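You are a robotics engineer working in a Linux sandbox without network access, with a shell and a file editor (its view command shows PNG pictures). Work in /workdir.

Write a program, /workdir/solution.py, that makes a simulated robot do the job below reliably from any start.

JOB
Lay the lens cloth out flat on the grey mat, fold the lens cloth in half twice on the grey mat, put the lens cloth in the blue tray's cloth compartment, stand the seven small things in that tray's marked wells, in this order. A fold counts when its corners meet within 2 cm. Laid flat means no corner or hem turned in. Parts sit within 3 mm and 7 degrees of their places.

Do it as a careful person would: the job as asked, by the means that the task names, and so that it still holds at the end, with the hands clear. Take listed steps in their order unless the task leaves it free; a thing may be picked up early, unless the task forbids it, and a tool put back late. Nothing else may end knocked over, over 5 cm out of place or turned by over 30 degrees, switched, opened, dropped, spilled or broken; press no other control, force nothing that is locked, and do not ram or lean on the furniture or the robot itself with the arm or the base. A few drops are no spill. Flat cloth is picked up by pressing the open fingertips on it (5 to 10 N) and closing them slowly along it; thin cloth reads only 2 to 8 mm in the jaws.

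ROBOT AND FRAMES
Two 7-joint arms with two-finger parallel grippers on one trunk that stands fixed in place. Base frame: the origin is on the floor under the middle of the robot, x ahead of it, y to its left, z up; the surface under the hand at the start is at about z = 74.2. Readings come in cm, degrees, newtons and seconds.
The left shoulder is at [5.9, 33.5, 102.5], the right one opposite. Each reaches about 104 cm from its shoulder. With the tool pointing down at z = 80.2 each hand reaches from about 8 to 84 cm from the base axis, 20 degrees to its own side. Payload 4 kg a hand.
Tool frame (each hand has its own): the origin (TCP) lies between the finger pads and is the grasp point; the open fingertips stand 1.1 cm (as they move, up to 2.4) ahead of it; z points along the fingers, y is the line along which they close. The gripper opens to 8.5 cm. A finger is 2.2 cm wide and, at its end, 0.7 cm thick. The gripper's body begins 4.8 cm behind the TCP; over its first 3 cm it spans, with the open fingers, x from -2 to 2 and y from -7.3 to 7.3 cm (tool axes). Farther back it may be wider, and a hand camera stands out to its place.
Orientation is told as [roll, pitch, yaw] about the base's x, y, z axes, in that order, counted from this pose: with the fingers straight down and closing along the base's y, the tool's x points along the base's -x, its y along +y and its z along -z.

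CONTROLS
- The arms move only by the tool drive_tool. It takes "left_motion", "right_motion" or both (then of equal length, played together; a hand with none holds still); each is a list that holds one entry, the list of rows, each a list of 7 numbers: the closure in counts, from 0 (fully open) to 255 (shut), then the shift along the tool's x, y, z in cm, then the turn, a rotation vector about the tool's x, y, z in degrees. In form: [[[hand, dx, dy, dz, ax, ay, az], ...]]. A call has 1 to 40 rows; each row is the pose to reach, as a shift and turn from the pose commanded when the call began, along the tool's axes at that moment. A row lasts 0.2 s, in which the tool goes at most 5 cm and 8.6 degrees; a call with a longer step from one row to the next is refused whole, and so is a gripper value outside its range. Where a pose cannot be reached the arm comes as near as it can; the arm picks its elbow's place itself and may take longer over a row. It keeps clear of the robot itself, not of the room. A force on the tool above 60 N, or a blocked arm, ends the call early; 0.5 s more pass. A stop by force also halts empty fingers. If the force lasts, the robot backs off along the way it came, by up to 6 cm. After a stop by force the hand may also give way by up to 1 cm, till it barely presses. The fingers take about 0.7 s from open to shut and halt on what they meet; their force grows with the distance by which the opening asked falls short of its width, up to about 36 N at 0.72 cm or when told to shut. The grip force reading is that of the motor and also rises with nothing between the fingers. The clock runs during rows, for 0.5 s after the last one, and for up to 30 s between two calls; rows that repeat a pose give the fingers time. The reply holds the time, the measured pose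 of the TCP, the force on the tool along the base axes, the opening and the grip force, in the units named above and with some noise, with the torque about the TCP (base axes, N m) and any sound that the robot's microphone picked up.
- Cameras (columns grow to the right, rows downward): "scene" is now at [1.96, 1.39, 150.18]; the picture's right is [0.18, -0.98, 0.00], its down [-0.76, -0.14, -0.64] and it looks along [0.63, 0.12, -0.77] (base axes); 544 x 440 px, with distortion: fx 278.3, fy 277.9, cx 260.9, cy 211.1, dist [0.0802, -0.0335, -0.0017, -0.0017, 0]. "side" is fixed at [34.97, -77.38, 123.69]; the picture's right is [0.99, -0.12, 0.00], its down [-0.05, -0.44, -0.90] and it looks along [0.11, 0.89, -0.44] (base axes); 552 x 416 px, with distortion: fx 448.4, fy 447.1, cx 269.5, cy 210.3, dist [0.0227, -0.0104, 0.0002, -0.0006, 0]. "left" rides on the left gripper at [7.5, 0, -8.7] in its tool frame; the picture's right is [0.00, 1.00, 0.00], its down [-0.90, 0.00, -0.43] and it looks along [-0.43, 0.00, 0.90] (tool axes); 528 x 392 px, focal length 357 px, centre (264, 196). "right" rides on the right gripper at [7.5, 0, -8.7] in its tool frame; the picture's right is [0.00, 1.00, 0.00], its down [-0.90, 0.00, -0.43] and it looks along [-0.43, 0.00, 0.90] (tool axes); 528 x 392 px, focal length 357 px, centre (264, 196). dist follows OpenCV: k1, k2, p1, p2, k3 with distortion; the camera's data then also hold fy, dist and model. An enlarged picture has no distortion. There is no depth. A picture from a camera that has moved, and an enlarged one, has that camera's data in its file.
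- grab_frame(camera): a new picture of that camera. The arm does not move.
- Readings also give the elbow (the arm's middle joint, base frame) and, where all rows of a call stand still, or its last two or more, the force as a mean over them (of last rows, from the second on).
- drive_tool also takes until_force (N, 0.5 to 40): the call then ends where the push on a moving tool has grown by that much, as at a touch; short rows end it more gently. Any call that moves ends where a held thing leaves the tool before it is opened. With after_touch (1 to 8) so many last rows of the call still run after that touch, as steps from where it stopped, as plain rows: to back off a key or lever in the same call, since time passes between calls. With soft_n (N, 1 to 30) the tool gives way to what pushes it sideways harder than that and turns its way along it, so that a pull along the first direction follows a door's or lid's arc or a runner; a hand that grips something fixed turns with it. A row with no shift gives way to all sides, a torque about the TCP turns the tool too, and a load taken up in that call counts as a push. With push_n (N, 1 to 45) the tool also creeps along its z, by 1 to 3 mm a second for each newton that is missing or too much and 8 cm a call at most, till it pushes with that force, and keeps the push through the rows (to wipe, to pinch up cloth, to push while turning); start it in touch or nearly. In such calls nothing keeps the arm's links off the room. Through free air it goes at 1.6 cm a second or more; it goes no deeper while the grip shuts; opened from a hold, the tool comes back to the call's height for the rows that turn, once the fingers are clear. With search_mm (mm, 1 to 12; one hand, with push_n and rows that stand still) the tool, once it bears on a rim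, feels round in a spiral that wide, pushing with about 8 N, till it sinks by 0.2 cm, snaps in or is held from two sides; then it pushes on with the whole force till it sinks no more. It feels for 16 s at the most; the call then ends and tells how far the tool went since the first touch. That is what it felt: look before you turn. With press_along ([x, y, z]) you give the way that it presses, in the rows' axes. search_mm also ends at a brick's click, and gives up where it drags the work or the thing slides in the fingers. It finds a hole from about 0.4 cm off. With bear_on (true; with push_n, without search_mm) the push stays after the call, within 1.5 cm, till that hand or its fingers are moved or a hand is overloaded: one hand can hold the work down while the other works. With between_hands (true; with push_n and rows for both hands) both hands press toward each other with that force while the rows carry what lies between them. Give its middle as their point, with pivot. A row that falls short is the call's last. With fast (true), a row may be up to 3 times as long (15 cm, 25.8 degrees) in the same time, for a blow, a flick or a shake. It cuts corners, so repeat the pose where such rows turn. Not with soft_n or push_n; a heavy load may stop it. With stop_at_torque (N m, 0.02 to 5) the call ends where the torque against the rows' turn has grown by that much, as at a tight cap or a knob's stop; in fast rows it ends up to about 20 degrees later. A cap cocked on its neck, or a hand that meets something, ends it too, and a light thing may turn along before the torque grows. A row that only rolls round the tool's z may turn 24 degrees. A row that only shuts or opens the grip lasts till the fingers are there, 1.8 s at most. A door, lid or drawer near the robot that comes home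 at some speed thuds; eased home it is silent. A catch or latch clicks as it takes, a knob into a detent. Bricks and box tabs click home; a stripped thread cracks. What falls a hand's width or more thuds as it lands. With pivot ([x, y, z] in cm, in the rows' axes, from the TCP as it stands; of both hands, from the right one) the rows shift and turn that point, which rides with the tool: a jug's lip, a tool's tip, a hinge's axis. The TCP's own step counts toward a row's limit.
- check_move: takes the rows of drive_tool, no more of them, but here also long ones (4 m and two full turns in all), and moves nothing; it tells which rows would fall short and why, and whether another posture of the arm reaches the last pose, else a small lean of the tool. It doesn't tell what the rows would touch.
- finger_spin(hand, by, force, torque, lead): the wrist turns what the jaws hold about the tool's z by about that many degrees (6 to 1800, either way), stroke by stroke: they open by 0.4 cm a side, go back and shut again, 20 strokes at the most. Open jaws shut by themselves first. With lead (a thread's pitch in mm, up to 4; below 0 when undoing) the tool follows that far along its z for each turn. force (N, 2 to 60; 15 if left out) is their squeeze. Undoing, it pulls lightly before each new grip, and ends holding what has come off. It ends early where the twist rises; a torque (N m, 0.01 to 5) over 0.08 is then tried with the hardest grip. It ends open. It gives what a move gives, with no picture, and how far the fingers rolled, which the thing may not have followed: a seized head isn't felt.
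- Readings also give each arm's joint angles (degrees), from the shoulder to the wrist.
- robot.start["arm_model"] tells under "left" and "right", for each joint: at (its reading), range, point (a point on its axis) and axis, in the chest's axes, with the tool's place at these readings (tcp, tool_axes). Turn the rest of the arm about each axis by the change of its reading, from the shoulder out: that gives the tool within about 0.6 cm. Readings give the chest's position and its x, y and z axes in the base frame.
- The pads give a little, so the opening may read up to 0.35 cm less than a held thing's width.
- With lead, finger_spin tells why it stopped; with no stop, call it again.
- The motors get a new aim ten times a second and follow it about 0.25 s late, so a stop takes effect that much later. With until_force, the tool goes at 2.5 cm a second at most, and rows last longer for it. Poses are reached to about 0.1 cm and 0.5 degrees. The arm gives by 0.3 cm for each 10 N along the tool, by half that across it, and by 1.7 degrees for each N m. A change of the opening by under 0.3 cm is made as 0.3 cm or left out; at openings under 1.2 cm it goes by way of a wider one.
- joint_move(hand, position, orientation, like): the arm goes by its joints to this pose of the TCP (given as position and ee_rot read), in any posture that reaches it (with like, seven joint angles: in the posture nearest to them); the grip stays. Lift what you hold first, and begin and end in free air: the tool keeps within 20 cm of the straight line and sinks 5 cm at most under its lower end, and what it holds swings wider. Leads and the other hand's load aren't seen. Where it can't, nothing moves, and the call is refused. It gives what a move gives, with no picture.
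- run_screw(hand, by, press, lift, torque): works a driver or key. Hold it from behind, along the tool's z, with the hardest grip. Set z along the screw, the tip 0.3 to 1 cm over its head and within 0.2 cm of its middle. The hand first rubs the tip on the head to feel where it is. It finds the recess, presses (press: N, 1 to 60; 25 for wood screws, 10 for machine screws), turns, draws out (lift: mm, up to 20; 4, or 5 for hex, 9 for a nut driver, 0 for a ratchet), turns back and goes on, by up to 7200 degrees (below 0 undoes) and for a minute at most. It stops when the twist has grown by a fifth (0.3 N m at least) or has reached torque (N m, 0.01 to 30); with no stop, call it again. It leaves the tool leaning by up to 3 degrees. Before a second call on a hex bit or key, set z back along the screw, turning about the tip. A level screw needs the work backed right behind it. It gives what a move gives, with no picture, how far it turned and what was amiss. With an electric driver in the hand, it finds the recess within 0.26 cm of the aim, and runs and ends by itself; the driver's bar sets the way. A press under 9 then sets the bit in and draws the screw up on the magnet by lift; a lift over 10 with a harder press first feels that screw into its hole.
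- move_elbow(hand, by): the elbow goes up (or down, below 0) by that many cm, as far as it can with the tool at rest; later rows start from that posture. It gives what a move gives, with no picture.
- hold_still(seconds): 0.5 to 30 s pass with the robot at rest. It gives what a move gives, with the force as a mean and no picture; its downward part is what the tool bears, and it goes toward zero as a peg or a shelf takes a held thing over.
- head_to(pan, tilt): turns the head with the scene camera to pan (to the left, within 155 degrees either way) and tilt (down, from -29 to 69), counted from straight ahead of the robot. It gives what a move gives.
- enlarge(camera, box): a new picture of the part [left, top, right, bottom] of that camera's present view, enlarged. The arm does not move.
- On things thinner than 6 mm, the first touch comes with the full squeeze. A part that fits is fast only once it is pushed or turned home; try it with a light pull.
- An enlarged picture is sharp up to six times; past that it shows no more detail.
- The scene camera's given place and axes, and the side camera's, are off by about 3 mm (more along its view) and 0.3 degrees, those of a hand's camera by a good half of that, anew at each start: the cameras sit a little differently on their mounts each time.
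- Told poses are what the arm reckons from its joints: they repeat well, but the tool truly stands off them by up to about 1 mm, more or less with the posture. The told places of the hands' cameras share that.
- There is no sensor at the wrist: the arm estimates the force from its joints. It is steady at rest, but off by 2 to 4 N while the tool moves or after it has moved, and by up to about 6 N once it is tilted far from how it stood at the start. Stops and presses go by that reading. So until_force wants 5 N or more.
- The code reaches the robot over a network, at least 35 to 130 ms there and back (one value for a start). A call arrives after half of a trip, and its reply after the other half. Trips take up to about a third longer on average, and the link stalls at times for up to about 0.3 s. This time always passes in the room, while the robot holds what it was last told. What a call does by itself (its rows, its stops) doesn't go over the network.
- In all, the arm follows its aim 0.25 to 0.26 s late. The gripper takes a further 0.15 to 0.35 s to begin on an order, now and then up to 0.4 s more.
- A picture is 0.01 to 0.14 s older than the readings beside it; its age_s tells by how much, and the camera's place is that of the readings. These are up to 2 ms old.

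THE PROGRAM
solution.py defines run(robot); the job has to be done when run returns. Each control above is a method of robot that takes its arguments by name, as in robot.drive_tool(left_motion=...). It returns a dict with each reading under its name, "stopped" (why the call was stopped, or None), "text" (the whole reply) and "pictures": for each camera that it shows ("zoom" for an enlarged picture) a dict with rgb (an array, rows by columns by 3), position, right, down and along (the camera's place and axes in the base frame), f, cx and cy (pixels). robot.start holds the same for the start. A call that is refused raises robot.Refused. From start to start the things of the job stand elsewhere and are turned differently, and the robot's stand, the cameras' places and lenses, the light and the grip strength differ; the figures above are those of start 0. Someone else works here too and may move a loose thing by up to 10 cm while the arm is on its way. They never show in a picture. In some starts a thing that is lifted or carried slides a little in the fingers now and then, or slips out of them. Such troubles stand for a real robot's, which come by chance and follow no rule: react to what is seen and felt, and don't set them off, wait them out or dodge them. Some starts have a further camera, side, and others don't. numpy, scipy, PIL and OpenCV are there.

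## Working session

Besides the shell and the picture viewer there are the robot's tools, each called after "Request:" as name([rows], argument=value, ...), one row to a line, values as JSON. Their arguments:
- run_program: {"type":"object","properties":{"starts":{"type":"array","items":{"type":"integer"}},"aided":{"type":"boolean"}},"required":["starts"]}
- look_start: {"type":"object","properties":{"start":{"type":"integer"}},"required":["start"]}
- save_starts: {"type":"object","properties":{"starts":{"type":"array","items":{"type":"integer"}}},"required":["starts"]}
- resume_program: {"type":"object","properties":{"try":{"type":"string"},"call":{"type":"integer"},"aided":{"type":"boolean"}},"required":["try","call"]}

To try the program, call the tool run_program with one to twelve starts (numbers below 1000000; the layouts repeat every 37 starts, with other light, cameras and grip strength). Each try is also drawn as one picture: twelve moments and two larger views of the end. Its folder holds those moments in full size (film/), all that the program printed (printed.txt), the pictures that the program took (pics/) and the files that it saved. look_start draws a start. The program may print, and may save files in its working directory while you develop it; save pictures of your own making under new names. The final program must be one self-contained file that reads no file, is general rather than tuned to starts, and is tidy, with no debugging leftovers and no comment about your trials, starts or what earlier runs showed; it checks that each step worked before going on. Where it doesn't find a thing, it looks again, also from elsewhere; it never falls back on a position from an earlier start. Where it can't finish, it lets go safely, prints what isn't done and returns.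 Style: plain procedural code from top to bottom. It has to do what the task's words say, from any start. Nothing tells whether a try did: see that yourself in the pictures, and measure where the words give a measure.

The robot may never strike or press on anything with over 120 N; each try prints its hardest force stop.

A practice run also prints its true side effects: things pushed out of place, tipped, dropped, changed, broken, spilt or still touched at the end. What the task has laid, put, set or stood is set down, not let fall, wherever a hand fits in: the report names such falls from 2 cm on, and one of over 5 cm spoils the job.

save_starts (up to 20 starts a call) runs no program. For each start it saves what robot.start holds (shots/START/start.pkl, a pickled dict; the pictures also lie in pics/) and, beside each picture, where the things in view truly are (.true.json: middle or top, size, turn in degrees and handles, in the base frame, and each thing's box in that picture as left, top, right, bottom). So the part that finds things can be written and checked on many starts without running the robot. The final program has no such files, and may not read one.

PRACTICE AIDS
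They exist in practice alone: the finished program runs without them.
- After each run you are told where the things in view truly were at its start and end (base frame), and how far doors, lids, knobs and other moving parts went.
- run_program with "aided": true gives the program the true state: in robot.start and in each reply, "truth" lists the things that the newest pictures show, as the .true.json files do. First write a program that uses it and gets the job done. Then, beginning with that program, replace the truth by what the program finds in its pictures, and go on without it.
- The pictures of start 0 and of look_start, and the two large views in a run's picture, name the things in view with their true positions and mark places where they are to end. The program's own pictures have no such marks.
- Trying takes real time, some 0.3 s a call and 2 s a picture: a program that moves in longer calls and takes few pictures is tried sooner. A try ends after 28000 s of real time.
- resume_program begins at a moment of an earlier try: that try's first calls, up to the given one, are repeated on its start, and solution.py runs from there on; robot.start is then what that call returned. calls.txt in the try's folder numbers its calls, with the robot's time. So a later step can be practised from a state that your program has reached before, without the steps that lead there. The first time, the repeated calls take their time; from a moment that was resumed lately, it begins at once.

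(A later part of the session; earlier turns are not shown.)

```bash
cd /workdir; for d in runs/088_*; do echo "== $d"; grep -E "OPENING|FOLD1|SQUARED|FOLD2|TRAY|ALIGNED|shut|Traceback|Error|FLAT|late" $d/log.txt | cut -c1-200; done
```

```text
== runs/088_start445
OPENING 4.9
#179 t=396 rt=1141 FLAT [ 16.7 -14.7] [[0.0,0.0,0.0],[-29.6,0.1,0.5],[0.3,29.6,0.0],[-29.1,29.4,0.8]] P 29.6 29.4 XY 42.0 3D 42.0 top 75.2
#193 t=428 rt=1245 FOLD1 [15. 30.] [-14.3 -14.7] [[0.0,0.0,0.2],[0.2,-0.1,0.5],[-0.0,29.7,0.0],[0.4,29.0,1.1]] P 0.2 0.8 XY 29.8 3D 29.8 top 75.4
OPENING 4.9
#359 t=800 rt=2457 FLAT [ 15.9 -14.7] [[0.0,0.0,0.3],[-29.4,-0.1,0.0],[0.2,28.8,0.2],[-29.4,29.7,0.3]] P 29.4 29.6 XY 41.8 3D 41.8 top 75.1
#373 t=832 rt=2564 FOLD1 [14.9 30.1] [-10.  -13.8] [[0.0,0.0,2.4],[-2.7,-0.3,0.7],[-4.4,28.4,0.0],[-4.2,29.0,0.5]] P 2.7 0.6 XY 29.3 3D 29.4 top 76.9
#396 t=860 rt=2625 SQUARED [14.8 29.8] depth [13.2 13.2] [ -9.7 -13.7] [[0.0,0.0,1.5],[-2.6,-1.0,1.6],[-4.7,28.3,0.0],[-4.8,28.4,0.4]] P 2.8 0.1 XY 29.5 3D 29.5 top 76.8
   shut {'right': (0.29, 22, [-12.5, 0.2]), 'left': (0.21, 18, [-0.5, 0.2])}
#426 t=943 rt=2814 FOLD2 [17.  14.7] [-15.3   5.6] [[0.0,0.0,0.0],[5.0,-0.5,0.3],[1.7,0.7,0.0],[2.2,2.3,0.4]] P 5.0 1.7 XY 5.0 3D 5.0 top 77.9
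#441 t=972 rt=2858 ALIGNED mat False [-15.3   5.6] [[0.0,0.0,0.0],[5.4,-0.8,-0.1],[1.1,0.2,0.0],[1.2,1.3,0.2]] P 5.5 1.1 XY 5.5 3D 5.5 top 77.7
#458 t=1016 rt=3015 late
== runs/088_start446
OPENING 6.6
#114 t=256 rt=770 FLAT [ 14.6 -15.3] [[0.0,0.0,0.3],[-29.4,1.9,0.2],[1.1,29.5,0.0],[-28.2,30.7,0.3]] P 29.5 29.3 XY 41.7 3D 41.7 top 74.9
#128 t=290 rt=880 FOLD1 [15.4 29.9] [-14.1 -16.2] [[0.0,0.0,0.0],[0.3,1.0,0.3],[-0.1,29.5,0.0],[0.4,29.8,0.4]] P 1.0 0.6 XY 29.8 3D 29.8 top 76.0
#147 t=314 rt=920 SQUARED [15.2 30. ] depth [14.2 14.8] [-14.1 -16.2] [[0.0,0.0,0.0],[0.3,1.0,0.3],[-0.1,29.5,0.0],[-0.3,29.8,0.4]] P 1.0 0.4 XY 29.8 3D 29.8 top 76.0
   shut {'right': (0.3, 22, [-13.5, -1.1]), 'left': (0.27, 18, [-0.7, -1.0])}
#171 t=366 rt=1088 FOLD2 [16.2 16. ] [-12.5   5.6] [[0.0,0.0,0.0],[0.3,-1.3,-0.1],[-1.9,0.2,0.0],[-0.8,0.4,0.5]] P 1.3 1.1 XY 2.7 3D 2.7 top 78.0
#178 t=377 rt=1101 ALIGNED mat True [-12.5   5.6] [[0.0,0.0,0.0],[0.3,-1.3,-0.1],[-1.9,0.2,0.0],[-0.8,0.4,0.5]] P 1.3 1.1 XY 2.7 3D 2.7 top 78.0
OPENING 4.9
#318 t=714 rt=2458 FLAT [ 12.6 -17.1] [[0.0,0.0,0.6],[-29.5,0.7,0.0],[1.0,29.9,0.1],[-28.4,29.9,0.0]] P 29.5 29.4 XY 42.2 3D 42.2 top 75.1
#332 t=746 rt=2565 FOLD1 [16.4 30.3] [-12.5 -16.4] [[0.0,0.0,0.0],[-3.2,1.6,0.0],[-1.7,29.7,0.0],[-1.6,30.0,0.0]] P 3.6 0.3 XY 30.0 3D 30.0 top 75.6
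#363 t=787 rt=2648 SQUARED [15.5 30. ] depth [14.3 14.3] [-12.5 -16.4] [[0.0,0.0,0.0],[-0.3,0.1,0.0],[-1.8,29.7,0.0],[-2.0,29.2,0.0]] P 0.3 0.5 XY 29.8 3D 29.8 top 76.2
   shut {'right': (0.46, 22, [-13.0, -1.4]), 'left': (0.34, 18, [-0.1, -0.7])}
#409 t=883 rt=2946 late
== runs/088_start447
OPENING 6.6
#127 t=294 rt=836 FLAT [ 15.8 -14. ] [[0.0,0.0,0.0],[-29.8,-0.8,0.0],[-0.6,28.6,0.0],[-30.1,29.0,0.2]] P 29.8 29.5 XY 41.8 3D 41.8 top 75.2
#141 t=327 rt=946 FOLD1 [14.9 29.9] [-14.5 -13. ] [[0.0,0.0,0.0],[0.3,-0.5,0.0],[0.2,28.9,0.5],[-0.0,29.1,0.7]] P 0.6 0.3 XY 29.6 3D 29.6 top 75.1
#152 t=339 rt=965 SQUARED [14.9 29.9] depth [14.9 14.6] [-14.5 -13. ] [[0.0,0.0,0.0],[0.3,-0.5,0.0],[0.2,28.9,0.5],[-0.0,29.1,0.7]] P 0.6 0.3 XY 29.6 3D 29.6 top 75.1
   shut {'right': (0.17, 22, [-14.2, 1.4]), 'left': (0.23, 18, [-0.9, 1.5])}
#183 t=411 rt=1164 FOLD2 [17.1 17.4] [-6.9  9.9] [[0.0,0.0,0.0],[-5.3,-3.2,0.2],[0.1,0.0,0.0],[-4.5,-2.1,0.0]] P 6.2 5.1 XY 6.3 3D 6.3 top 77.1
OPENING 4.9
#307 t=698 rt=2198 FLAT [ 15.5 -14.6] [[0.0,0.0,0.0],[-28.9,0.3,1.2],[-0.1,29.1,0.2],[-29.7,29.4,0.0]] P 28.9 29.6 XY 41.8 3D 41.8 top 75.5
#321 t=729 rt=2346 FOLD1 [15.5 30.3] [-13.4 -13.1] [[0.0,0.0,1.5],[-0.4,1.5,1.8],[-0.2,28.8,0.9],[2.7,29.3,0.0]] P 1.6 2.9 XY 29.4 3D 29.5 top 76.3
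#340 t=753 rt=2400 SQUARED [15.3 29.9] depth [14.5 14.7] [-13.4 -13.1] [[0.0,0.0,1.5],[-0.4,1.5,1.8],[-0.3,29.0,0.0],[-0.3,29.4,0.4]] P 1.6 0.4 XY 29.4 3D 29.4 top 76.2
   shut {'right': (0.75, 22, [-13.8, 1.4]), 'left': (0.29, 18, [-0.4, 1.3])}
#365 t=819 rt=2594 FOLD2 [15.8 15.5] [-12.4   5.7] [[0.0,0.0,0.0],[0.9,-2.7,0.0],[-1.1,0.3,0.0],[-0.6,1.0,0.0]] P 2.8 0.9 XY 4.0 3D 4.0 top 77.4
#372 t=830 rt=2609 ALIGNED mat True [-12.4   5.7] [[0.0,0.0,0.0],[0.9,-2.7,0.0],[-1.1,0.3,0.0],[-0.6,1.0,0.0]] P 2.8 0.9 XY 4.0 3D 4.0 top 77.4
#404 t=911 rt=2961 late
== runs/088_start448
OPENING 6.6
#107 t=247 rt=708 FLAT [ 15.6 -14.2] [[0.0,0.0,0.0],[-29.5,-0.3,0.0],[0.3,29.1,0.4],[-29.3,29.0,0.0]] P 29.5 29.6 XY 41.9 3D 41.9 top 74.8
#121 t=277 rt=796 FOLD1 [15.3 30. ] [ -9.4 -12.7] [[0.0,0.0,0.0],[0.4,-0.4,0.0],[1.1,29.7,0.0],[2.0,29.1,0.1]] P 0.6 1.1 XY 30.1 3D 30.1 top 76.0
#140 t=303 rt=841 SQUARED [15.3 30. ] depth [15.3 14.1] [ -9.4 -12.7] [[0.0,0.0,0.0],[0.3,-0.2,0.0],[1.1,29.7,0.0],[1.3,29.4,0.1]] P 0.4 0.4 XY 29.9 3D 29.9 top 75.1
   shut {'right': (0.4, 22, [-8.6, 2.0]), 'left': (0.32, 18, [4.5, 1.4])}
#165 t=374 rt=1025 FOLD2 [16.  16.1] [-4.8  7.3] [[0.0,0.0,0.0],[1.3,1.0,0.1],[-3.6,-0.9,0.0],[-2.8,-1.2,0.2]] P 1.6 0.9 XY 5.3 3D 5.3 top 77.3
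#180 t=404 rt=1070 ALIGNED mat False [-4.8  7.3] [[0.0,0.0,0.0],[1.3,1.0,0.1],[-3.6,-0.9,0.0],[-2.6,-0.4,0.1]] P 1.6 1.1 XY 5.3 3D 5.3 top 76.9
OPENING 4.9
#367 t=847 rt=2573 FLAT [ 14.4 -14.6] [[0.0,0.0,1.3],[-26.7,-0.8,0.6],[-1.0,28.5,1.4],[-28.7,27.5,0.0]] P 26.7 27.7 XY 39.7 3D 39.8 top 75.7
#381 t=876 rt=2685 FOLD1 [14.6 29.9] [ -7.8 -13.3] [[0.0,0.0,0.0],[1.5,0.6,1.0],[0.9,28.9,0.2],[-0.8,28.8,0.0]] P 1.6 1.7 XY 28.9 3D 28.9 top 75.9
#436 t=973 rt=2913 late
== runs/088_start452
OPENING 6.6
#185 t=402 rt=1075 FLAT [ 13.6 -13.1] [[0.0,0.0,0.8],[-28.5,-0.6,0.0],[1.3,28.7,0.6],[-28.0,29.1,0.0]] P 28.5 29.3 XY 41.8 3D 41.8 top 75.6
#199 t=434 rt=1180 FOLD1 [15.2 30.2] [-13.2 -14.5] [[0.0,0.0,0.4],[-0.5,-0.9,0.4],[-0.9,28.2,0.1],[-1.0,28.3,0.2]] P 1.0 0.1 XY 29.2 3D 29.2 top 75.5
#210 t=446 rt=1198 SQUARED [15.2 30.2] depth [14.  15.1] [-13.2 -14.5] [[0.0,0.0,0.4],[-0.5,-0.9,0.4],[-0.9,28.2,0.1],[-1.0,28.3,0.2]] P 1.0 0.1 XY 29.2 3D 29.2 top 75.5
   shut {'right': (0.48, 22, [-13.5, -0.7]), 'left': (0.57, 18, [-0.5, -0.7])}
#249 t=513 rt=1413 FOLD2 [15.8 15.2] [-13.1   5.5] [[0.0,0.0,0.5],[0.8,-0.7,0.0],[-1.0,0.5,0.5],[0.6,0.7,1.3]] P 1.1 1.6 XY 2.2 3D 2.2 top 77.0
#264 t=542 rt=1466 ALIGNED mat True [-13.6   5.6] [[0.0,0.0,0.3],[1.3,-0.8,0.0],[-1.2,0.3,0.1],[-1.1,0.4,0.4]] P 1.5 0.1 XY 2.7 3D 2.7 top 76.8
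OPENING 6.6
#401 t=859 rt=2644 FLAT [ 15.6 -14.6] [[0.0,0.0,1.1],[-29.0,-0.2,0.7],[-0.5,28.7,1.3],[-29.2,29.4,0.0]] P 29.0 28.7 XY 41.4 3D 41.5 top 75.7
#415 t=893 rt=2762 FOLD1 [16.  31.6] [-12.3 -16.5] [[0.0,0.0,0.3],[-3.5,2.4,0.7],[-1.0,29.4,0.0],[-0.8,31.6,0.1]] P 4.2 2.2 XY 31.6 3D 31.6 top 76.6
#473 t=983 rt=3000 late
== runs/088_start453
OPENING 4.9
#77 t=172 rt=449 FLAT [ 13.  -14.5] [[0.0,0.0,0.0],[-29.5,2.8,0.0],[1.9,29.2,0.0],[-27.6,31.8,0.0]] P 29.6 29.6 XY 42.1 3D 42.1 top 74.9
#91 t=203 rt=551 FOLD1 [15.1 29.9] [-15.9 -12.1] [[0.0,0.0,0.2],[0.3,0.7,0.2],[0.7,29.5,0.0],[0.6,29.6,0.0]] P 0.8 0.1 XY 29.6 3D 29.6 top 75.1
#102 t=214 rt=567 SQUARED [15.1 29.9] depth [15.1 14.2] [-15.9 -12.1] [[0.0,0.0,0.2],[0.3,0.7,0.2],[0.7,29.5,0.0],[0.6,29.6,0.0]] P 0.8 0.1 XY 29.6 3D 29.6 top 75.1
   shut {'left': (0.2, 22, [-15.5, 2.9]), 'right': (0.2, 18, [-2.1, 2.4])}
#143 t=285 rt=748 FOLD2 [16.1 17.6] [-13.1   6.5] [[0.0,0.0,0.0],[-0.2,-1.7,0.0],[-0.8,2.9,0.0],[-1.4,0.4,0.2]] P 1.7 2.6 XY 4.6 3D 4.6 top 78.0
OPENING 6.6
#278 t=621 rt=1866 FLAT [ 14.8 -12.9] [[0.0,0.0,0.7],[-28.7,-0.2,0.0],[0.0,29.3,0.0],[-29.5,28.9,0.8]] P 28.7 29.5 XY 41.3 3D 41.3 top 75.1
#292 t=652 rt=1979 FOLD1 [15.2 29.8] [-15.9 -11.8] [[0.0,0.0,0.0],[1.0,0.3,0.1],[0.7,29.1,0.9],[0.6,28.9,1.3]] P 1.0 0.2 XY 29.1 3D 29.1 top 75.6
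#315 t=678 rt=2026 SQUARED [15.4 30. ] depth [15.  14.5] [-15.9 -11.8] [[0.0,0.0,0.0],[-0.1,0.1,0.0],[0.7,29.1,0.9],[0.6,28.9,1.3]] P 0.1 0.2 XY 29.1 3D 29.1 top 75.6
   shut {'left': (0.4, 22, [-15.3, 3.1]), 'right': (0.24, 18, [-2.0, 2.7])}
#346 t=739 rt=2214 FOLD2 [15.1 15.2] [-15.    6.1] [[0.0,0.0,0.7],[-0.1,-1.4,0.2],[-0.2,-0.5,1.3],[0.9,-0.5,1.6]] P 1.4 1.1 XY 1.4 3D 1.9 top 76.9
#361 t=769 rt=2273 ALIGNED mat False [-15.1   6.2] [[0.0,0.0,0.2],[0.0,-1.5,0.0],[-1.1,-0.4,1.1],[-0.4,-0.1,1.2]] P 1.5 0.8 XY 1.6 3D 1.9 top 76.8
#423 t=920 rt=2911 late
== runs/088_start456
OPENING 6.6
#156 t=363 rt=1134 FLAT [ 15.  -13.8] [[0.0,0.0,0.0],[-29.3,-1.1,0.0],[-0.9,28.7,1.3],[-29.4,28.8,0.0]] P 29.3 28.5 XY 41.2 3D 41.2 top 75.6
#170 t=396 rt=1242 FOLD1 [15. 30.] [-14.1 -12.6] [[0.0,0.0,0.0],[-0.0,-1.0,0.1],[0.2,28.7,0.0],[-0.1,28.7,0.7]] P 1.0 0.3 XY 29.7 3D 29.7 top 76.3
#181 t=409 rt=1262 SQUARED [15. 30.] depth [14.5 14.6] [-14.1 -12.6] [[0.0,0.0,0.0],[-0.0,-1.0,0.1],[0.2,28.7,0.0],[-0.1,28.7,0.7]] P 1.0 0.3 XY 29.7 3D 29.7 top 76.3
OPENING 4.9
#306 t=673 rt=2123 FLAT [ 15.1 -13.6] [[0.0,0.0,1.6],[-28.6,-1.1,0.3],[0.7,28.2,0.0],[-29.0,28.7,0.0]] P 28.6 29.7 XY 41.4 3D 41.4 top 75.9
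#320 t=706 rt=2226 FOLD1 [14.9 29.9] [-12.9 -12.4] [[0.0,0.0,0.0],[-1.7,-0.4,2.1],[-1.5,28.0,0.2],[-1.6,28.8,0.0]] P 1.7 0.8 XY 29.2 3D 29.3 top 76.4
#351 t=749 rt=2334 SQUARED [14.8 29.8] depth [14.4 14.8] [-14.2 -13.2] [[0.0,0.0,0.0],[0.4,-0.1,1.3],[-0.2,28.8,0.1],[-0.5,29.1,0.1]] P 0.4 0.4 XY 29.2 3D 29.2 top 75.6
   shut {'right': (0.25, 22, [-13.9, 1.0]), 'left': (0.29, 18, [-0.5, 1.2])}
#377 t=820 rt=2570 FOLD2 [16.8 15.9] [-13.9   7.1] [[0.0,0.0,0.7],[-0.8,-2.2,0.0],[2.0,-0.2,1.2],[0.6,0.4,0.9]] P 2.3 1.5 XY 3.4 3D 3.6 top 76.6
#384 t=831 rt=2585 ALIGNED mat False [-13.9   7.1] [[0.0,0.0,0.7],[-0.8,-2.2,0.0],[2.0,-0.2,1.2],[0.6,0.4,0.9]] P 2.3 1.5 XY 3.4 3D 3.6 top 76.6
#416 t=915 rt=2958 late
== runs/088_start458
OPENING 4.9
#101 t=231 rt=676 FLAT [ 13.  -11.3] [[0.0,0.0,0.0],[-29.4,-1.3,0.0],[0.2,29.1,0.0],[-29.6,28.5,0.0]] P 29.4 29.8 XY 42.4 3D 42.4 top 75.0
#115 t=262 rt=766 FOLD1 [15.3 30.8] [ -8.9 -10.4] [[0.0,0.0,0.2],[-0.2,-1.6,0.0],[1.9,29.3,0.4],[1.4,28.1,0.0]] P 1.6 1.3 XY 31.0 3D 31.0 top 76.6
#134 t=288 rt=808 SQUARED [15.7 30. ] depth [14.5 13.3] [ -8.9 -10.4] [[0.0,0.0,0.0],[-1.2,-0.5,0.0],[1.9,29.4,0.3],[1.9,29.2,0.4]] P 1.3 0.2 XY 30.1 3D 30.1 top 77.0
   shut {'left': (0.38, 22, [-7.6, 4.1]), 'right': (0.53, 18, [5.3, 2.9])}
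OPENING 4.9
#336 t=746 rt=2511 FLAT [ 15.5 -15.2] [[0.0,0.0,0.0],[-29.5,-0.1,0.0],[0.3,28.7,0.0],[-28.4,29.4,0.7]] P 29.5 28.7 XY 41.4 3D 41.4 top 75.1
#350 t=778 rt=2613 FOLD1 [15.1 30.1] [ -8.9 -12. ] [[0.0,0.0,0.2],[0.0,-0.6,0.2],[0.4,28.9,0.5],[0.6,28.4,1.1]] P 0.6 0.5 XY 29.5 3D 29.5 top 75.6
#361 t=790 rt=2634 SQUARED [15.1 30. ] depth [14.6 14. ] [ -8.9 -12. ] [[0.0,0.0,0.2],[0.0,-0.6,0.2],[0.4,28.9,0.5],[0.6,28.4,1.1]] P 0.6 0.5 XY 29.5 3D 29.5 top 75.6
   shut {'left': (0.56, 22, [-8.3, 2.6]), 'right': (0.49, 18, [5.0, 2.5])}
#385 t=841 rt=2802 FOLD2 [15.8 16. ] [-7.3  8.2] [[0.0,0.0,0.0],[0.4,-0.9,0.0],[-1.5,-1.4,0.3],[-1.4,-3.6,1.3]] P 1.0 2.2 XY 3.9 3D 4.1 top 76.7
#400 t=872 rt=2850 ALIGNED mat False [-6.9  9.3] [[0.0,0.0,0.0],[0.0,-2.0,0.0],[-1.2,-0.3,0.4],[-1.2,-2.3,1.4]] P 2.0 2.0 XY 2.6 3D 2.9 top 77.3
#417 t=918 rt=2981 late
== runs/088_start461
OPENING 6.6
#159 t=379 rt=1158 FLAT [ 14.8 -16.4] [[0.0,0.0,0.0],[-29.4,-0.3,0.1],[0.1,29.8,0.4],[-29.0,29.2,0.0]] P 29.4 29.1 XY 42.1 3D 42.1 top 74.9
#173 t=412 rt=1261 FOLD1 [15.  29.8] [ -4.1 -15.7] [[0.0,0.0,0.4],[0.2,-0.3,0.4],[-0.0,29.6,0.0],[-0.0,29.1,0.2]] P 0.4 0.5 XY 29.9 3D 29.9 top 75.1
#184 t=425 rt=1281 SQUARED [15.  29.8] depth [14.6 14.5] [ -4.1 -15.7] [[0.0,0.0,0.4],[0.2,-0.3,0.4],[-0.0,29.6,0.0],[-0.0,29.1,0.2]] P 0.4 0.5 XY 29.9 3D 29.9 top 75.1
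   shut {'right': (0.36, 22, [-3.8, -1.2]), 'left': (0.21, 18, [9.3, -1.2])}
#208 t=478 rt=1453 FOLD2 [16.4 14.6] [-3.7  5.1] [[0.0,0.0,0.0],[0.9,-0.2,0.0],[-0.5,1.0,0.1],[-0.0,0.4,0.3]] P 0.9 0.8 XY 1.8 3D 1.8 top 77.8
#215 t=489 rt=1468 ALIGNED mat True [-3.7  5.1] [[0.0,0.0,0.0],[0.9,-0.2,0.0],[-0.5,1.0,0.1],[-0.0,0.4,0.3]] P 0.9 0.8 XY 1.8 3D 1.8 top 77.8
#232 t=534 rt=1627 TRAY [15.8 16.4] [-13.9 -26.2] [[0.0,0.0,0.2],[1.0,1.8,0.4],[-0.8,0.1,0.4],[0.0,-1.0,0.6]] P 2.1 1.4 XY 3.0 3D 3.0 top 78.1
#247 t=564 rt=1695 ALIGNED tray False [-13.9 -26.1] [[0.0,0.0,0.2],[1.0,1.8,0.2],[-0.8,0.9,0.5],[-0.0,1.1,0.8]] P 2.1 0.8 XY 2.1 3D 2.1 top 78.1
#379 t=897 rt=2905 late
== runs/088_start471
OPENING 4.9
#159 t=382 rt=1310 FLAT [ 13.7 -15.1] [[0.0,0.0,0.2],[-29.7,0.6,0.0],[0.2,29.7,0.2],[-28.6,29.6,0.0]] P 29.7 28.8 XY 41.7 3D 41.7 top 75.3
#173 t=415 rt=1412 FOLD1 [16.6 30.8] [-12.5 -14.6] [[0.0,0.0,0.0],[-3.3,1.9,0.0],[-1.5,29.7,0.0],[-0.9,30.8,0.0]] P 3.8 1.3 XY 30.8 3D 30.8 top 75.7
#204 t=458 rt=1497 SQUARED [15.5 30.1] depth [13.2 15.8] [-11.  -15.2] [[0.0,0.0,0.0],[-0.9,0.3,0.0],[-3.4,29.5,0.0],[-3.2,29.5,0.1]] P 0.9 0.2 XY 29.7 3D 29.7 top 75.7
#431 t=935 rt=2900 late
== runs/088_start475
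OPENING 4.9
#156 t=359 rt=1136 FLAT [ 12.7 -13.6] [[0.0,0.0,0.7],[-28.4,-1.0,0.0],[0.7,28.5,0.0],[-29.0,27.8,0.0]] P 28.4 29.7 XY 41.4 3D 41.4 top 75.0
#170 t=391 rt=1238 FOLD1 [15.  29.6] [ -4.4 -13.1] [[0.0,0.0,0.0],[0.3,-0.1,0.7],[0.1,29.4,0.4],[-0.1,28.8,0.3]] P 0.3 0.6 XY 29.5 3D 29.5 top 75.2
#181 t=404 rt=1258 SQUARED [15.  29.6] depth [14.8 14.5] [ -4.4 -13.1] [[0.0,0.0,0.0],[0.3,-0.1,0.7],[0.1,29.4,0.4],[-0.1,28.8,0.3]] P 0.3 0.6 XY 29.5 3D 29.5 top 75.2
   shut {'right': (0.33, 22, [-4.5, 1.5]), 'left': (0.15, 18, [9.2, 1.4])}
#217 t=469 rt=1456 FOLD2 [15.5 15.1] [-3.3  7.3] [[0.0,0.0,0.5],[1.1,-0.5,0.0],[-0.3,0.4,0.7],[0.1,0.1,0.7]] P 1.2 0.5 XY 1.7 3D 1.8 top 76.6
#224 t=479 rt=1468 ALIGNED mat True [-3.3  7.3] [[0.0,0.0,0.5],[1.1,-0.5,0.0],[-0.3,0.4,0.7],[0.1,0.1,0.7]] P 1.2 0.5 XY 1.7 3D 1.8 top 76.6
#244 t=519 rt=1619 TRAY [15.3 15.2] [-12.8 -25.7] [[0.0,0.0,0.9],[0.9,0.1,0.2],[-0.2,0.4,1.2],[0.1,-1.0,0.6]] P 0.9 1.4 XY 1.4 3D 1.6 top 77.5
#259 t=550 rt=1673 ALIGNED tray True [-12.9 -25.4] [[0.0,0.0,0.6],[1.0,-0.1,0.2],[-0.1,0.2,0.8],[0.5,0.1,0.8]] P 1.0 0.6 XY 1.1 3D 1.3 top 77.4
#370 t=836 rt=2936 late
== runs/088_start478
OPENING 6.6
#98 t=228 rt=685 FLAT [ 16.3 -14.5] [[0.0,0.0,0.0],[-29.5,-0.2,0.2],[0.2,28.5,0.0],[-29.5,29.6,0.0]] P 29.5 29.7 XY 41.8 3D 41.8 top 75.3
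#112 t=259 rt=780 FOLD1 [15.4 30.2] [-14.1 -14. ] [[0.0,0.0,1.4],[1.7,-1.3,0.3],[0.3,28.9,0.0],[0.3,28.3,0.1]] P 2.1 0.6 XY 30.2 3D 30.2 top 75.7
#135 t=286 rt=828 SQUARED [14.8 29.7] depth [14.5 14. ] [-14.5 -14. ] [[0.0,0.0,1.3],[0.7,-0.1,0.7],[0.7,28.9,0.0],[0.7,28.5,0.1]] P 0.7 0.4 XY 29.0 3D 29.0 top 75.6
   shut {'right': (0.36, 22, [-13.3, 0.6]), 'left': (0.2, 18, [-0.9, 0.1])}
#160 t=356 rt=1010 FOLD2 [16.  15.4] [-13.7   5.4] [[0.0,0.0,0.0],[1.0,-0.2,0.0],[-0.2,0.5,0.8],[0.8,-0.2,0.7]] P 1.0 1.2 XY 1.4 3D 1.6 top 77.4
#175 t=384 rt=1056 ALIGNED mat True [-13.8   5.4] [[0.0,0.0,0.0],[1.1,-0.2,0.0],[-0.1,0.6,0.3],[-0.2,0.4,0.4]] P 1.1 0.2 XY 1.4 3D 1.5 top 77.3
#191 t=419 rt=1168 TRAY [16.2 15. ] [-14.3 -25.4] [[0.0,0.0,0.2],[1.3,0.6,0.2],[-0.0,-0.2,0.8],[-0.4,-1.5,0.6]] P 1.4 1.4 XY 2.7 3D 2.7 top 77.4
#206 t=450 rt=1221 ALIGNED tray True [-14.2 -25. ] [[0.0,0.0,0.2],[1.2,0.2,0.2],[0.5,0.9,0.5],[0.3,0.4,0.6]] P 1.2 0.5 XY 1.2 3D 1.2 top 77.4
#407 t=932 rt=2936 late
```

```bash
cd /workdir; cat dev/fs.py; cat dev/dfold.py; python3 dev/fs.py 088 200 squared,fold2,tray
```

```text
import sys,glob,pickle,cv2,numpy as np
w=int(sys.argv[2]); want=sys.argv[3].split(','); rows=[]
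for d in sorted(sum([glob.glob('/workdir/runs/%s*'%r) for r in sys.argv[1].split(',')],[])):
    tags=[(pickle.load(open(f,'rb'))['tag'],f.replace('/P','/s').replace('.pkl','.png')) for f in sorted(glob.glob(d+'/P*.pkl'))]
    if not tags: continue
    r=[]
    for t in want:
        name,_,k=t.partition(':'); fs=[f for g,f in tags if g.startswith(name)]
        try: im=cv2.resize(cv2.imread(fs[int(k or -1)]),(w,int(w*.8)),interpolation=cv2.INTER_AREA)
        except IndexError: im=np.zeros((int(w*.8),w,3),np.uint8)
        r.append(im)
    cv2.putText(r[0],d.split('start')[1],(3,int(w*.8)-5),0,0.6,(255,255,0),2); rows.append(np.hstack(r))
cv2.imwrite('/tmp/a.png',np.vstack(rows))
def tc(fresh=True):
    if fresh: photo("scene")
    return np.array(truth("lens cloth")[0]["own_corners"])
def tcs(tag,fresh=False):
    if not truth("lens cloth") or "order" not in S: return mark(tag)
    c=tc(fresh); l=from_bench(c); o=S["order"]; l0=l[o[0]]
    mark(tag,l0.round(1),str(np.c_[l-l0,c[:,2]-74.3][o].round(1).tolist()).replace(" ",""),"P",round(norm(l[o[0]]-l[o[1]]),1),round(norm(l[o[2]]-l[o[3]]),1),"XY",round(max(norm(a-b) for a in l for b in l),1),"3D",round(max(norm(a-b) for a in c for b in c),1),"top",truth("lens cloth")[0]["top_z"])
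def flat_order():
    """B right, T right, B left, T left"""
    l=from_bench(tc(False)); m=l.mean(0)
    S["order"]=[int(np.flatnonzero(((l[:,0]>m[0])==a)&((l[:,1]>m[1])==b))[0]) for b in (False,True) for a in (True,False)]
def keepim(tag,pic,extra=None,pts=()):
    S["ns"]=S.get("ns",0)+1; im=pic["rgb"][...,::-1].copy(); T=truth("lens cloth")
    if T and "order" in S:
        for k,q in enumerate(project(pic,np.array(T[0]["own_corners"])[S["order"]])): cv2.circle(im,tuple(q.round().astype(int).tolist()),3,((0,255,0),(0,255,255),(255,255,0),(255,0,0))[k],1)
    for k,q in enumerate(pts): cv2.drawMarker(im,tuple(project(pic,q).round().astype(int).tolist()),(0,0,255) if k else (255,255,255),cv2.MARKER_CROSS,14,1)
    cv2.putText(im,"%d %s"%(S["ns"],tag),(3,18),0,0.6,(0,255,255),2); cv2.imwrite("s%02d.png"%S["ns"],im)
    dump("P%02d"%S["ns"],dict(tag=tag,pic={k:v for k,v in pic.items() if k!="tone"},white=np.median((pic["rgb"]/np.maximum(pic["tone"],1e-6))[::9,::9].reshape(-1,3),0),mat=S["mat"],yaw=S["yaw"],true=np.array(T[0]["own_corners"])[S["order"]] if T and "order" in S else None,extra=extra))
def before(name,hook):
    f=globals()[name]
    def g(*a,**k): hook(*a,**k); return f(*a,**k)
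    globals()[name]=g
_zoom=zoom
def zoom(camera,pic,points):
    S["z"]=_zoom(camera,pic,points); return S["z"]
def _corner(r,h,c,i):
    tcs("  corner %s"%h[0]+(" top %s tips %s"%(from_bench(r[0]).round(1),[(t-r[0]).round(1).tolist() for t in r[1]]) if r else " NONE"))
    keepim("corner "+h,S["z"],(c,i,0.5),[vec(q,c[2]) for q in [r[0]]+r[1]] if r else ())
wrapf("see_corner",_corner)
wrapf("look_down",lambda r,h,e,w:w@toward(S["yaw"])<0 and keepim("whole",r,(e,w)))
def report(tag,*a):
    if tag=="goal": print("      goal",from_bench(a[0]).round(1),"SPREAD",a[1])
    else: tcs("  %s w %s y %.1f"%(tag,[width(h) for h in HANDS],from_bench(pos("right"))[1]),True)
wrapf("scoop",lambda r,h,*a:print("   scoop",h,"w",width(h)))
before("stroke",lambda hs,xy,s,z,*a:print("   stroke",from_bench(xy).round(1),s.round(1),"z",z))
wrapf("see_hems",lambda r,*a:print("   hems",r[1]))
wrapf("press_and_shut",lambda r,p:print("   shut",{h:(width(h),q["pitch"],from_bench(q["p"]).round(1).tolist()) for h,q in p.items()}))
#before("brush_out",lambda c,k,g:print("   brush",from_bench(k).round(1),g.round(1)))
wrapf("settle_posture",lambda r,h,*a:print("   settle",h))
def _flat(c): flat_order(); tcs("FLAT"); keepim("flat",c["pic"])
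before("fold_once",_flat)
before("square_up",lambda c:tcs("FOLD1 %s"%frame_size(c).round(1)) or keepim("fold1",c["pic"]))
before("fold_again",lambda c:tcs("SQUARED %s depth %s"%(frame_size(c).round(1),vec([(outermost(c,toward(S["yaw"]+s*45))-corners().mean(0))@toward(S["yaw"]) for s in (1,-1)]).round(1))) or keepim("squared",c["pic"]))
before("align_corners",lambda c,f,t:tcs("%s %s"%("TRAY" if f>MAT_TOP else "FOLD2",frame_size(c).round(1))) or keepim("tray" if f>MAT_TOP else "fold2",c["pic"]))
wrapf("align_corners",lambda r,c,f,t:tcs("ALIGNED %s %s"%("tray" if f>MAT_TOP else "mat",r)))
wrapf("fold_and_stow",lambda r,c,t:tcs("RESULT %s"%r))
```

View /tmp/a.png

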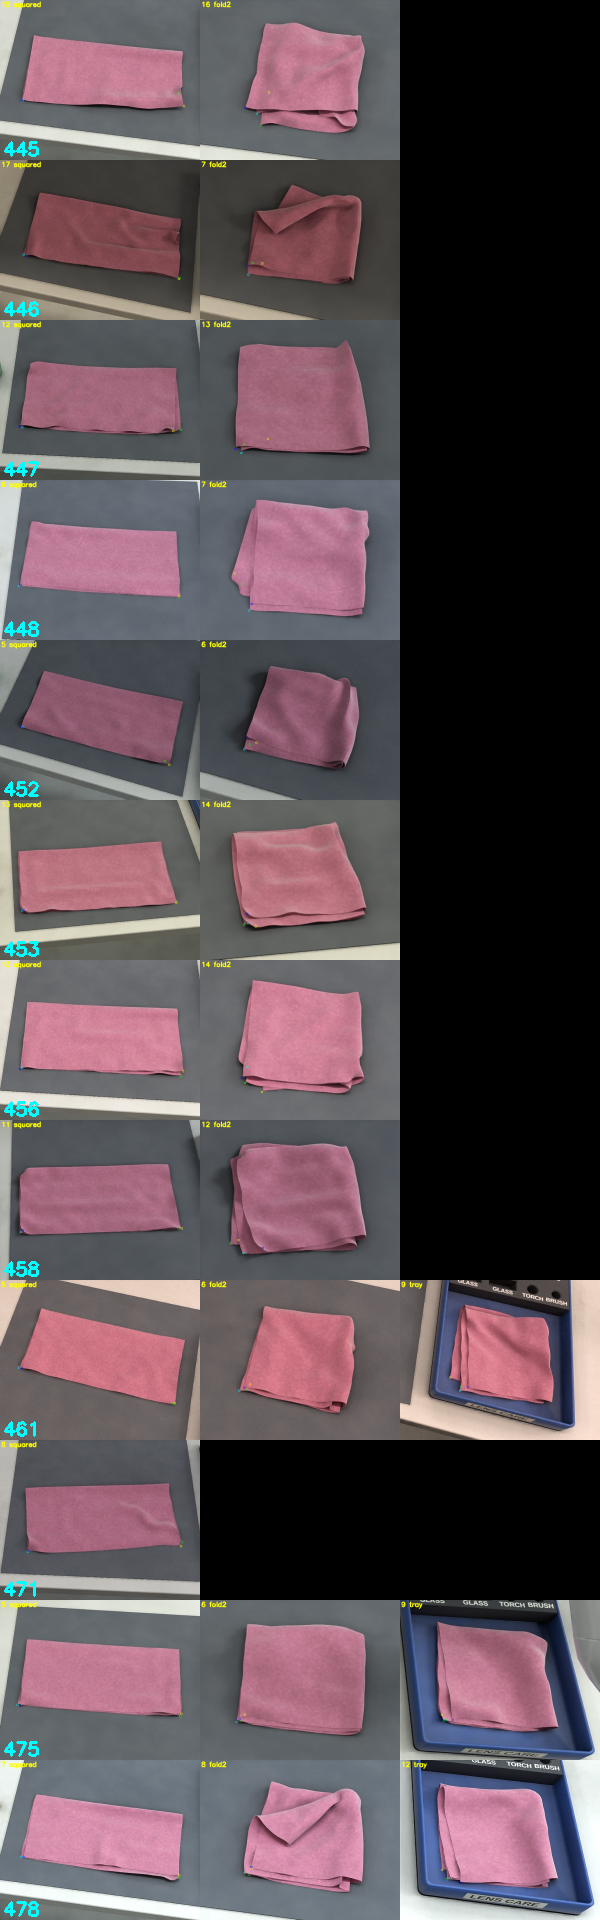

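```bash
cd /workdir; ls -la --time-style=full-iso dev/fold_*.py dev/e[2-5][0-9].py | awk '{print $7,$9}' | sort | tr '\n' ';'; echo; cat dev/fold_041.py; cat dev/fold_060.py | sed -n 1,90p
```

```text
09:15:44.024798144 dev/e20.py;09:47:05.221840272 dev/e21.py;09:54:23.641820583 dev/e22.py;10:14:44.275448143 dev/e23.py;10:26:54.629503334 dev/e24.py;10:36:10.601756984 dev/e25.py;10:40:12.773697122 dev/e26.py;10:46:32.070691750 dev/e27.py;10:52:52.687102526 dev/e28.py;10:57:22.795452121 dev/e29.py;11:03:02.873635593 dev/e30.py;12:26:47.621409937 dev/fold_old.py;14:18:30.558539151 dev/fold_041.py;14:18:30.585108914 dev/e31.py;14:34:28.495856441 dev/e32.py;14:51:15.929020653 dev/e33.py;14:54:09.413012862 dev/e34.py;14:57:07.009691198 dev/e35.py;15:01:02.238200462 dev/e36.py;15:10:44.704968164 dev/e37.py;15:15:31.039257061 dev/e38.py;15:25:51.102638103 dev/e39.py;15:34:39.284903739 dev/e41.py;15:42:50.608881674 dev/e40.py;15:52:42.728766370 dev/e42.py;15:58:33.508839330 dev/e43.py;16:08:12.238988133 dev/e44.py;16:16:48.508577303 dev/e45.py;16:25:27.746691848 dev/fold_060.py;16:25:27.753116065 dev/e46.py;16:34:22.561432877 dev/e47.py;16:48:26.404704922 dev/fold_067.py;17:59:48.477861787 dev/fold_069.py;18:00:57.420509523 dev/e48.py;19:14:53.489915351 dev/fold_071.py;19:14:53.498159080 dev/e49.py;19:27:49.100275472 dev/e50.py;19:36:31.139557884 dev/e51.py;20:46:09.492064383 dev/e52.py;20:52:41.916777255 dev/e53.py;21:00:35.766054511 dev/e54.py;21:31:16.987551364 dev/fold_075.py;21:31:16.991942792 dev/e55.py;21:33:35.859936555 dev/e56.py;21:38:17.467923909 dev/e57.py;21:53:42.203882380 dev/e58.py;21:56:36.515874552 dev/e59.py;


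# ---------------------------------------------------------------- the cloth: folding it

def lay_doubled(ends, way, leans, tilt):
    """Lays the cloth that hangs doubled from both hands down along way, the fold last, and lets it go."""
    def stop(h, back, z, share):
        p = vec(ends[h] - back * way, z)
        return dict(p=p, step=2.2, lean=leans[h] - share * tilt * way, yaw=easy_yaw(h, p, attitude(h)[0]))

    move({h: [stop(h, 21, 92, 0)] for h in HANDS}, rest=3)
    move({h: [stop(h, *point) for point in ((19, 89.5, 0.2), (13, 85.5, 0.5), (7, 81.5, 0.8), (3, 78.7, 1), (0, 77.4, 1))]
          for h in HANDS})
    move({h: [dict(opening=2.5)] for h in HANDS}, rest=3)
    move({h: [dict(p=pos(h) - 5 * axes(h)[:, 2], step=1.5), dict(p=pos(h) - 5 * axes(h)[:, 2] + 8 * UP)] for h in HANDS})


def fold_once(cloth):
    """Lifts the cloth by the middles of its side hems, turns it and lays it down doubled; gives the open side's way."""
    frame = frame_round(cloth)
    across = unit(side_middle(frame, (0, 1)) - side_middle(frame, (0, -1)))
    sign = 1 if S["mat"][1] > 0 else -1
    turn = wrap(S["yaw"] + 90 + 90 * sign - heading(across))
    spots = {h: side_middle(frame, (0, SIDE[h])) - 1.6 * SIDE[h] * across for h in HANDS}
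    plans = {h: plan_pinch(h, spots[h], heading(across) + 90, spots[OTHER[h]], turn) for h in HANDS}
    if len(pinch(plans, V["op1"])) < 2:
        let_go(HANDS)
        return None
    move({h: [dict(p=vec(spots[h], 93), lean=(0, 0), step=2)] for h in HANDS})
    move({h: [dict(p=pos(h) + vec(2.5 * SIDE[h] * across, 0), step=0.4)] for h in HANDS}, until_force=5)
    half, way = norm(pos("left") - pos("right")) / 2 - 0.2, -sign * toward(S["yaw"] + 90)
    hung("f1")
    routes = {h: [] for h in HANDS}
    for t in np.linspace(0.125, 1, 8):
        for h in HANDS:
            p = vec(S["mat"] - 10 * t * way + SIDE[h] * half * toward(heading(across) + t * turn), 93)
            routes[h].append(dict(p=p, step=3, yaw=easy_yaw(h, p, plans[h]["yaw"] + t * turn)))
    move(routes)
    ends = {h: routes[h][-1]["p"][:2] + (15.5 + V["tilt"] / 25) * way for h in HANDS}
    S["way1"] = toward(heading(way) - turn)
    lay_doubled(ends, way, {h: vec(0, 0) for h in HANDS}, V["tilt"])
    return -way


def outline_beyond(cloth, spot, out):
    """The outline's outermost point on the line through spot along out."""
    near = cloth["outline"][abs((cloth["outline"] - spot) @ left_of(out)) < 1.2]
    return spot + ((near - spot) @ out).max() * out


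def stroke(hand, xy, shift, depth=0.1):
    """Sets the shut fingertips down at xy and draws them along by shift."""
    plan = plan_press(hand, xy, xy - unit(shift), shift)
    hover({hand: plan}, 0)
    go(hand, dict(p=pos(hand) - 4 * UP, step=0.5), until_force=5)
    go(hand, dict(p=pos(hand) - depth * UP), dict(p=pos(hand) + vec(shift, -depth), step=0.6), rest=1)
    go(hand, dict(p=pos(hand) + 9 * UP))


def fold_again(hem, crease):
    """Lifts the doubled cloth by the middles of its fold and its lower hem and lays it down in four."""
    out, opening = unit(hem - crease), V["op2"]
    first = "left" if out @ toward(S["yaw"] + 90) > 0 else "right"
    leans = {first: -V["lean"] * out, OTHER[first]: 10 * out}
    places = {first: corner_pose(hem - V["bite"] * out, leans[first], opening),
              OTHER[first]: corner_pose(crease + 1.2 * out, leans[OTHER[first]], opening) + 0.2 * UP}
    hover({h: dict(xy=places[h][:2], yaw=wrist_yaw(h, places[h], heading(leans[h])), lean=leans[h]) for h in HANDS}, opening)
    move({h: [dict(p=places[h] + 0.15 * UP, step=1)] for h in HANDS}, rest=1)
    st("   down", first); st("   down", OTHER[first]); print("   places", places)
    play({h: [(pos(h), axes(h), g) for g in (opening,) * 4 + (0,)] for h in HANDS}, push_n=8)
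    leans = {h: 13 * unit(leans[h]) for h in HANDS}
    spots = {first: hem - 1.4 * out, OTHER[first]: crease + 1.8 * out}
    move({h: [dict(p=vec(spots[h], 81), lean=leans[h], step=1.2)] for h in HANDS}, rest=1)
    held = len(holding(HANDS)) == 2
    move({h: [dict(p=vec(spots[h], 92), step=2)] for h in HANDS}, rest=2)
    hung("f2")
    way = left_of(out) * np.sign(-left_of(out) @ toward(S["yaw"]))
    shift = (np.clip(52 - norm(S["mat"]), -8, 8) - 6.5 - from_bench(hem)[0]) * toward(S["yaw"])
    lay_doubled({h: spots[h] + shift for h in HANDS}, way, leans, V["tilt"])
    return held


def is_doubled(cloth):
    deep, wide = sorted(frame_size(cloth))
    return 14 < deep < 16.6 and 28.5 < wide < 31.5 and cloth["share"] > 0.45


def is_quartered(cloth):
    return 13.5 < min(frame_size(cloth)) and max(frame_size(cloth)) < 17.3 and cloth["share"] > 0.22


def scoop(hand, edge, inward, turn):
    """Pins the folded cloth with one finger while the other sweeps its last fold up against it: all layers are held."""
    opening = 6.8
    xy = edge + (opening / 2 - 0.7) * inward
    yaw = min((wrist_yaw(hand, xy, heading(inward) + quarter) for quarter in (90, -90)),
              key=lambda y: max(abs(swing(hand, xy, y)), abs(swing(hand, in_tray(*COMPARTMENT), y + turn))))
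    hover({hand: dict(xy=xy, yaw=yaw, lean=4 * inward)}, opening)
    go(hand, dict(p=vec(xy, MAT_TOP + 0.4 + tip_ahead(opening)), step=1))
    gaps = vec([opening] * 3, np.linspace(opening, 1.5, 11), [1.5] * 3)
    play({hand: [(pos(hand) + vec((opening - g) / 2 * inward, 0), axes(hand), g * (k < 14)) for k, g in enumerate(gaps)]},
         push_n=8)


def carry_to_tray(cloth, side):
    """Takes the folded cloth by its last fold, lifts it over the tray's wall and lays it in the compartment."""
    hand, frame = "right", frame_round(cloth)
    out = unit(side_middle(frame, side) - side_middle(frame, -side))
    way = toward(S["tray_yaw"] - 90)
    turn = wrap(heading(way) - heading(out))
    scoop(hand, outline_beyond(cloth, side_middle(frame, side), out), -out, turn)
    goal, yaw, start = in_tray(*COMPARTMENT), attitude(hand)[0], pos(hand)[:2]
    go(hand, dict(p=vec(start + out, 82), lean=-15 * out, step=1.5), rest=1)
    if not holding([hand]):
        return False
    go(hand, dict(p=vec(start - 3 * out, 91), lean=(0, 0), step=1.5), rest=1)
    hung("carry")
    path = ((-17, 91, 0), (-8, 90, 10), (-5, 87, 15), (0, 83, 25), (5, 78.8, 30))
    go(hand, *[dict(p=vec(goal + s * way, z), yaw=yaw + turn, lean=-lean * way, step=1.5) for s, z, lean in path], turn=5)
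    go(hand, dict(opening=2.5), rest=3)
    go(hand, dict(p=pos(hand) - 4 * axes(hand)[:, 2], step=1.5), dict(p=pos(hand) + 10 * UP))
    return True


# ---------------------------------------------------------------- the cloth: folding it

def lay_doubled(ends, way, leans, tilt):
    """Lays the cloth that hangs doubled from both hands down along way, the fold last, and lets it go."""
    def stop(h, back, z, share):
        p = vec(ends[h] - back * way, z)
        return dict(p=p, step=2.2, lean=leans[h] - share * tilt * way, yaw=easy_yaw(h, p, attitude(h)[0]))

    move({h: [stop(h, 21, 92, 0)] for h in HANDS}, rest=3)
    move({h: [stop(h, *point) for point in ((19, 89.5, 0.2), (13, 85.5, 0.5), (7, 81.5, 0.8), (3, 78.7, 1), (0, 77.4, 1))]
          for h in HANDS})
    move({h: [dict(opening=2.5)] for h in HANDS}, rest=3)
    move({h: [dict(p=pos(h) - 5 * axes(h)[:, 2], step=1.5), dict(p=pos(h) - 5 * axes(h)[:, 2] + 8 * UP)] for h in HANDS})


def fold_once(cloth):
    """Lifts the cloth by the middles of its side hems and lays it down doubled, with its hems toward the robot."""
    frame = frame_round(cloth)
    across = unit(side_middle(frame, (0, 1)) - side_middle(frame, (0, -1)))
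    spots = {h: side_middle(frame, (0, SIDE[h])) - 1.6 * SIDE[h] * across for h in HANDS}
    plans = {h: plan_pinch(h, spots[h], heading(across) + 90, spots[OTHER[h]]) for h in HANDS}
    if len(pinch(plans, 6.6)) < 2:
        let_go(HANDS)
        return False
    move({h: [dict(p=vec(spots[h], 93), lean=(0, 0), step=2)] for h in HANDS})
    move({h: [dict(p=pos(h) + vec(2.5 * SIDE[h] * across, 0), step=0.4)] for h in HANDS}, until_force=5)
    half, crease = norm(pos("left") - pos("right")) / 2 - 0.2, np.clip(55 - norm(S["mat"]), -1, 12)
    lay_doubled({h: on_bench(crease, SIDE[h] * half) for h in HANDS}, toward(S["yaw"]), {h: vec(0, 0) for h in HANDS}, 25)
    return True


def outline_beyond(cloth, spot, out):
    """The outline's outermost point on the line through spot along out."""
    near = cloth["outline"][abs((cloth["outline"] - spot) @ left_of(out)) < 1.2]
    return spot + ((near - spot) @ out).max() * out


def stroke(hand, xy, shift, depth=0.1):
    """Sets the shut fingertips down at xy and draws them along by shift."""
    plan = plan_press(hand, xy, xy - unit(shift), shift)
    hover({hand: plan}, 0)
    go(hand, dict(p=pos(hand) - 4 * UP, step=0.5), until_force=5)
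    go(hand, dict(p=pos(hand) - depth * UP), dict(p=pos(hand) + vec(shift, -depth), step=0.6), rest=1)
    go(hand, dict(p=pos(hand) + 9 * UP))


def is_doubled(cloth):
    deep, wide = sorted(frame_size(cloth))
    return 14 < deep < 16.6 and 28.5 < wide < 31.5 and cloth["share"] > 0.45


def is_quartered(cloth):
    return 13.5 < min(frame_size(cloth)) and max(frame_size(cloth)) < 17.3 and cloth["share"] > 0.22


def scoop(hand, edge, inward, turn):
    """Pins the folded cloth with one finger while the other sweeps its last fold up against it: all layers are held."""
    opening = 6.8
    xy = edge + (opening / 2 - 0.7) * inward
    yaw = min((wrist_yaw(hand, xy, heading(inward) + quarter) for quarter in (90, -90)),
              key=lambda y: max(abs(swing(hand, xy, y)), abs(swing(hand, in_tray(*COMPARTMENT), y + turn))))
    hover({hand: dict(xy=xy, yaw=yaw, lean=4 * inward)}, opening)
    go(hand, dict(p=vec(xy, MAT_TOP + 0.4 + tip_ahead(opening)), step=1))
    gaps = vec([opening] * 3, np.linspace(opening, 1.5, 11), [1.5] * 3)
    play({hand: [(pos(hand) + vec((opening - g) / 2 * inward, 0), axes(hand), g * (k < 14)) for k, g in enumerate(gaps)]},
         push_n=8)


def carry_to_tray(cloth, side):
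    """Takes the folded cloth by its last fold, lifts it over the tray's wall and lays it in the compartment."""
    hand, frame = "right", frame_round(cloth)
    out = unit(side_middle(frame, side) - side_middle(frame, -side))
    way = toward(S["tray"][2] - 90)
    turn = wrap(heading(way) - heading(out))
    scoop(hand, outline_beyond(cloth, side_middle(frame, side), out), -out, turn)
    goal, yaw, start = in_tray(*COMPARTMENT), attitude(hand)[0], pos(hand)[:2]
    go(hand, dict(p=vec(start + out, 82), lean=-15 * out, step=1.5), rest=1)
    if not holding([hand]):
        return False
    go(hand, dict(p=vec(start - 3 * out, 91), lean=(0, 0), step=1.5), rest=1)
    path = ((-17, 91, 0), (-8, 90, 10), (-5, 87, 15), (0, 83, 25), (5, 78.8, 30))
    go(hand, *[dict(p=vec(goal + s * way, z), yaw=yaw + turn, lean=-lean * way, step=1.5) for s, z, lean in path], turn=5)
    go(hand, dict(opening=2.5), rest=3)
    go(hand, dict(p=pos(hand) - 4 * axes(hand)[:, 2], step=1.5), dict(p=pos(hand) + 10 * UP))
    return True
```

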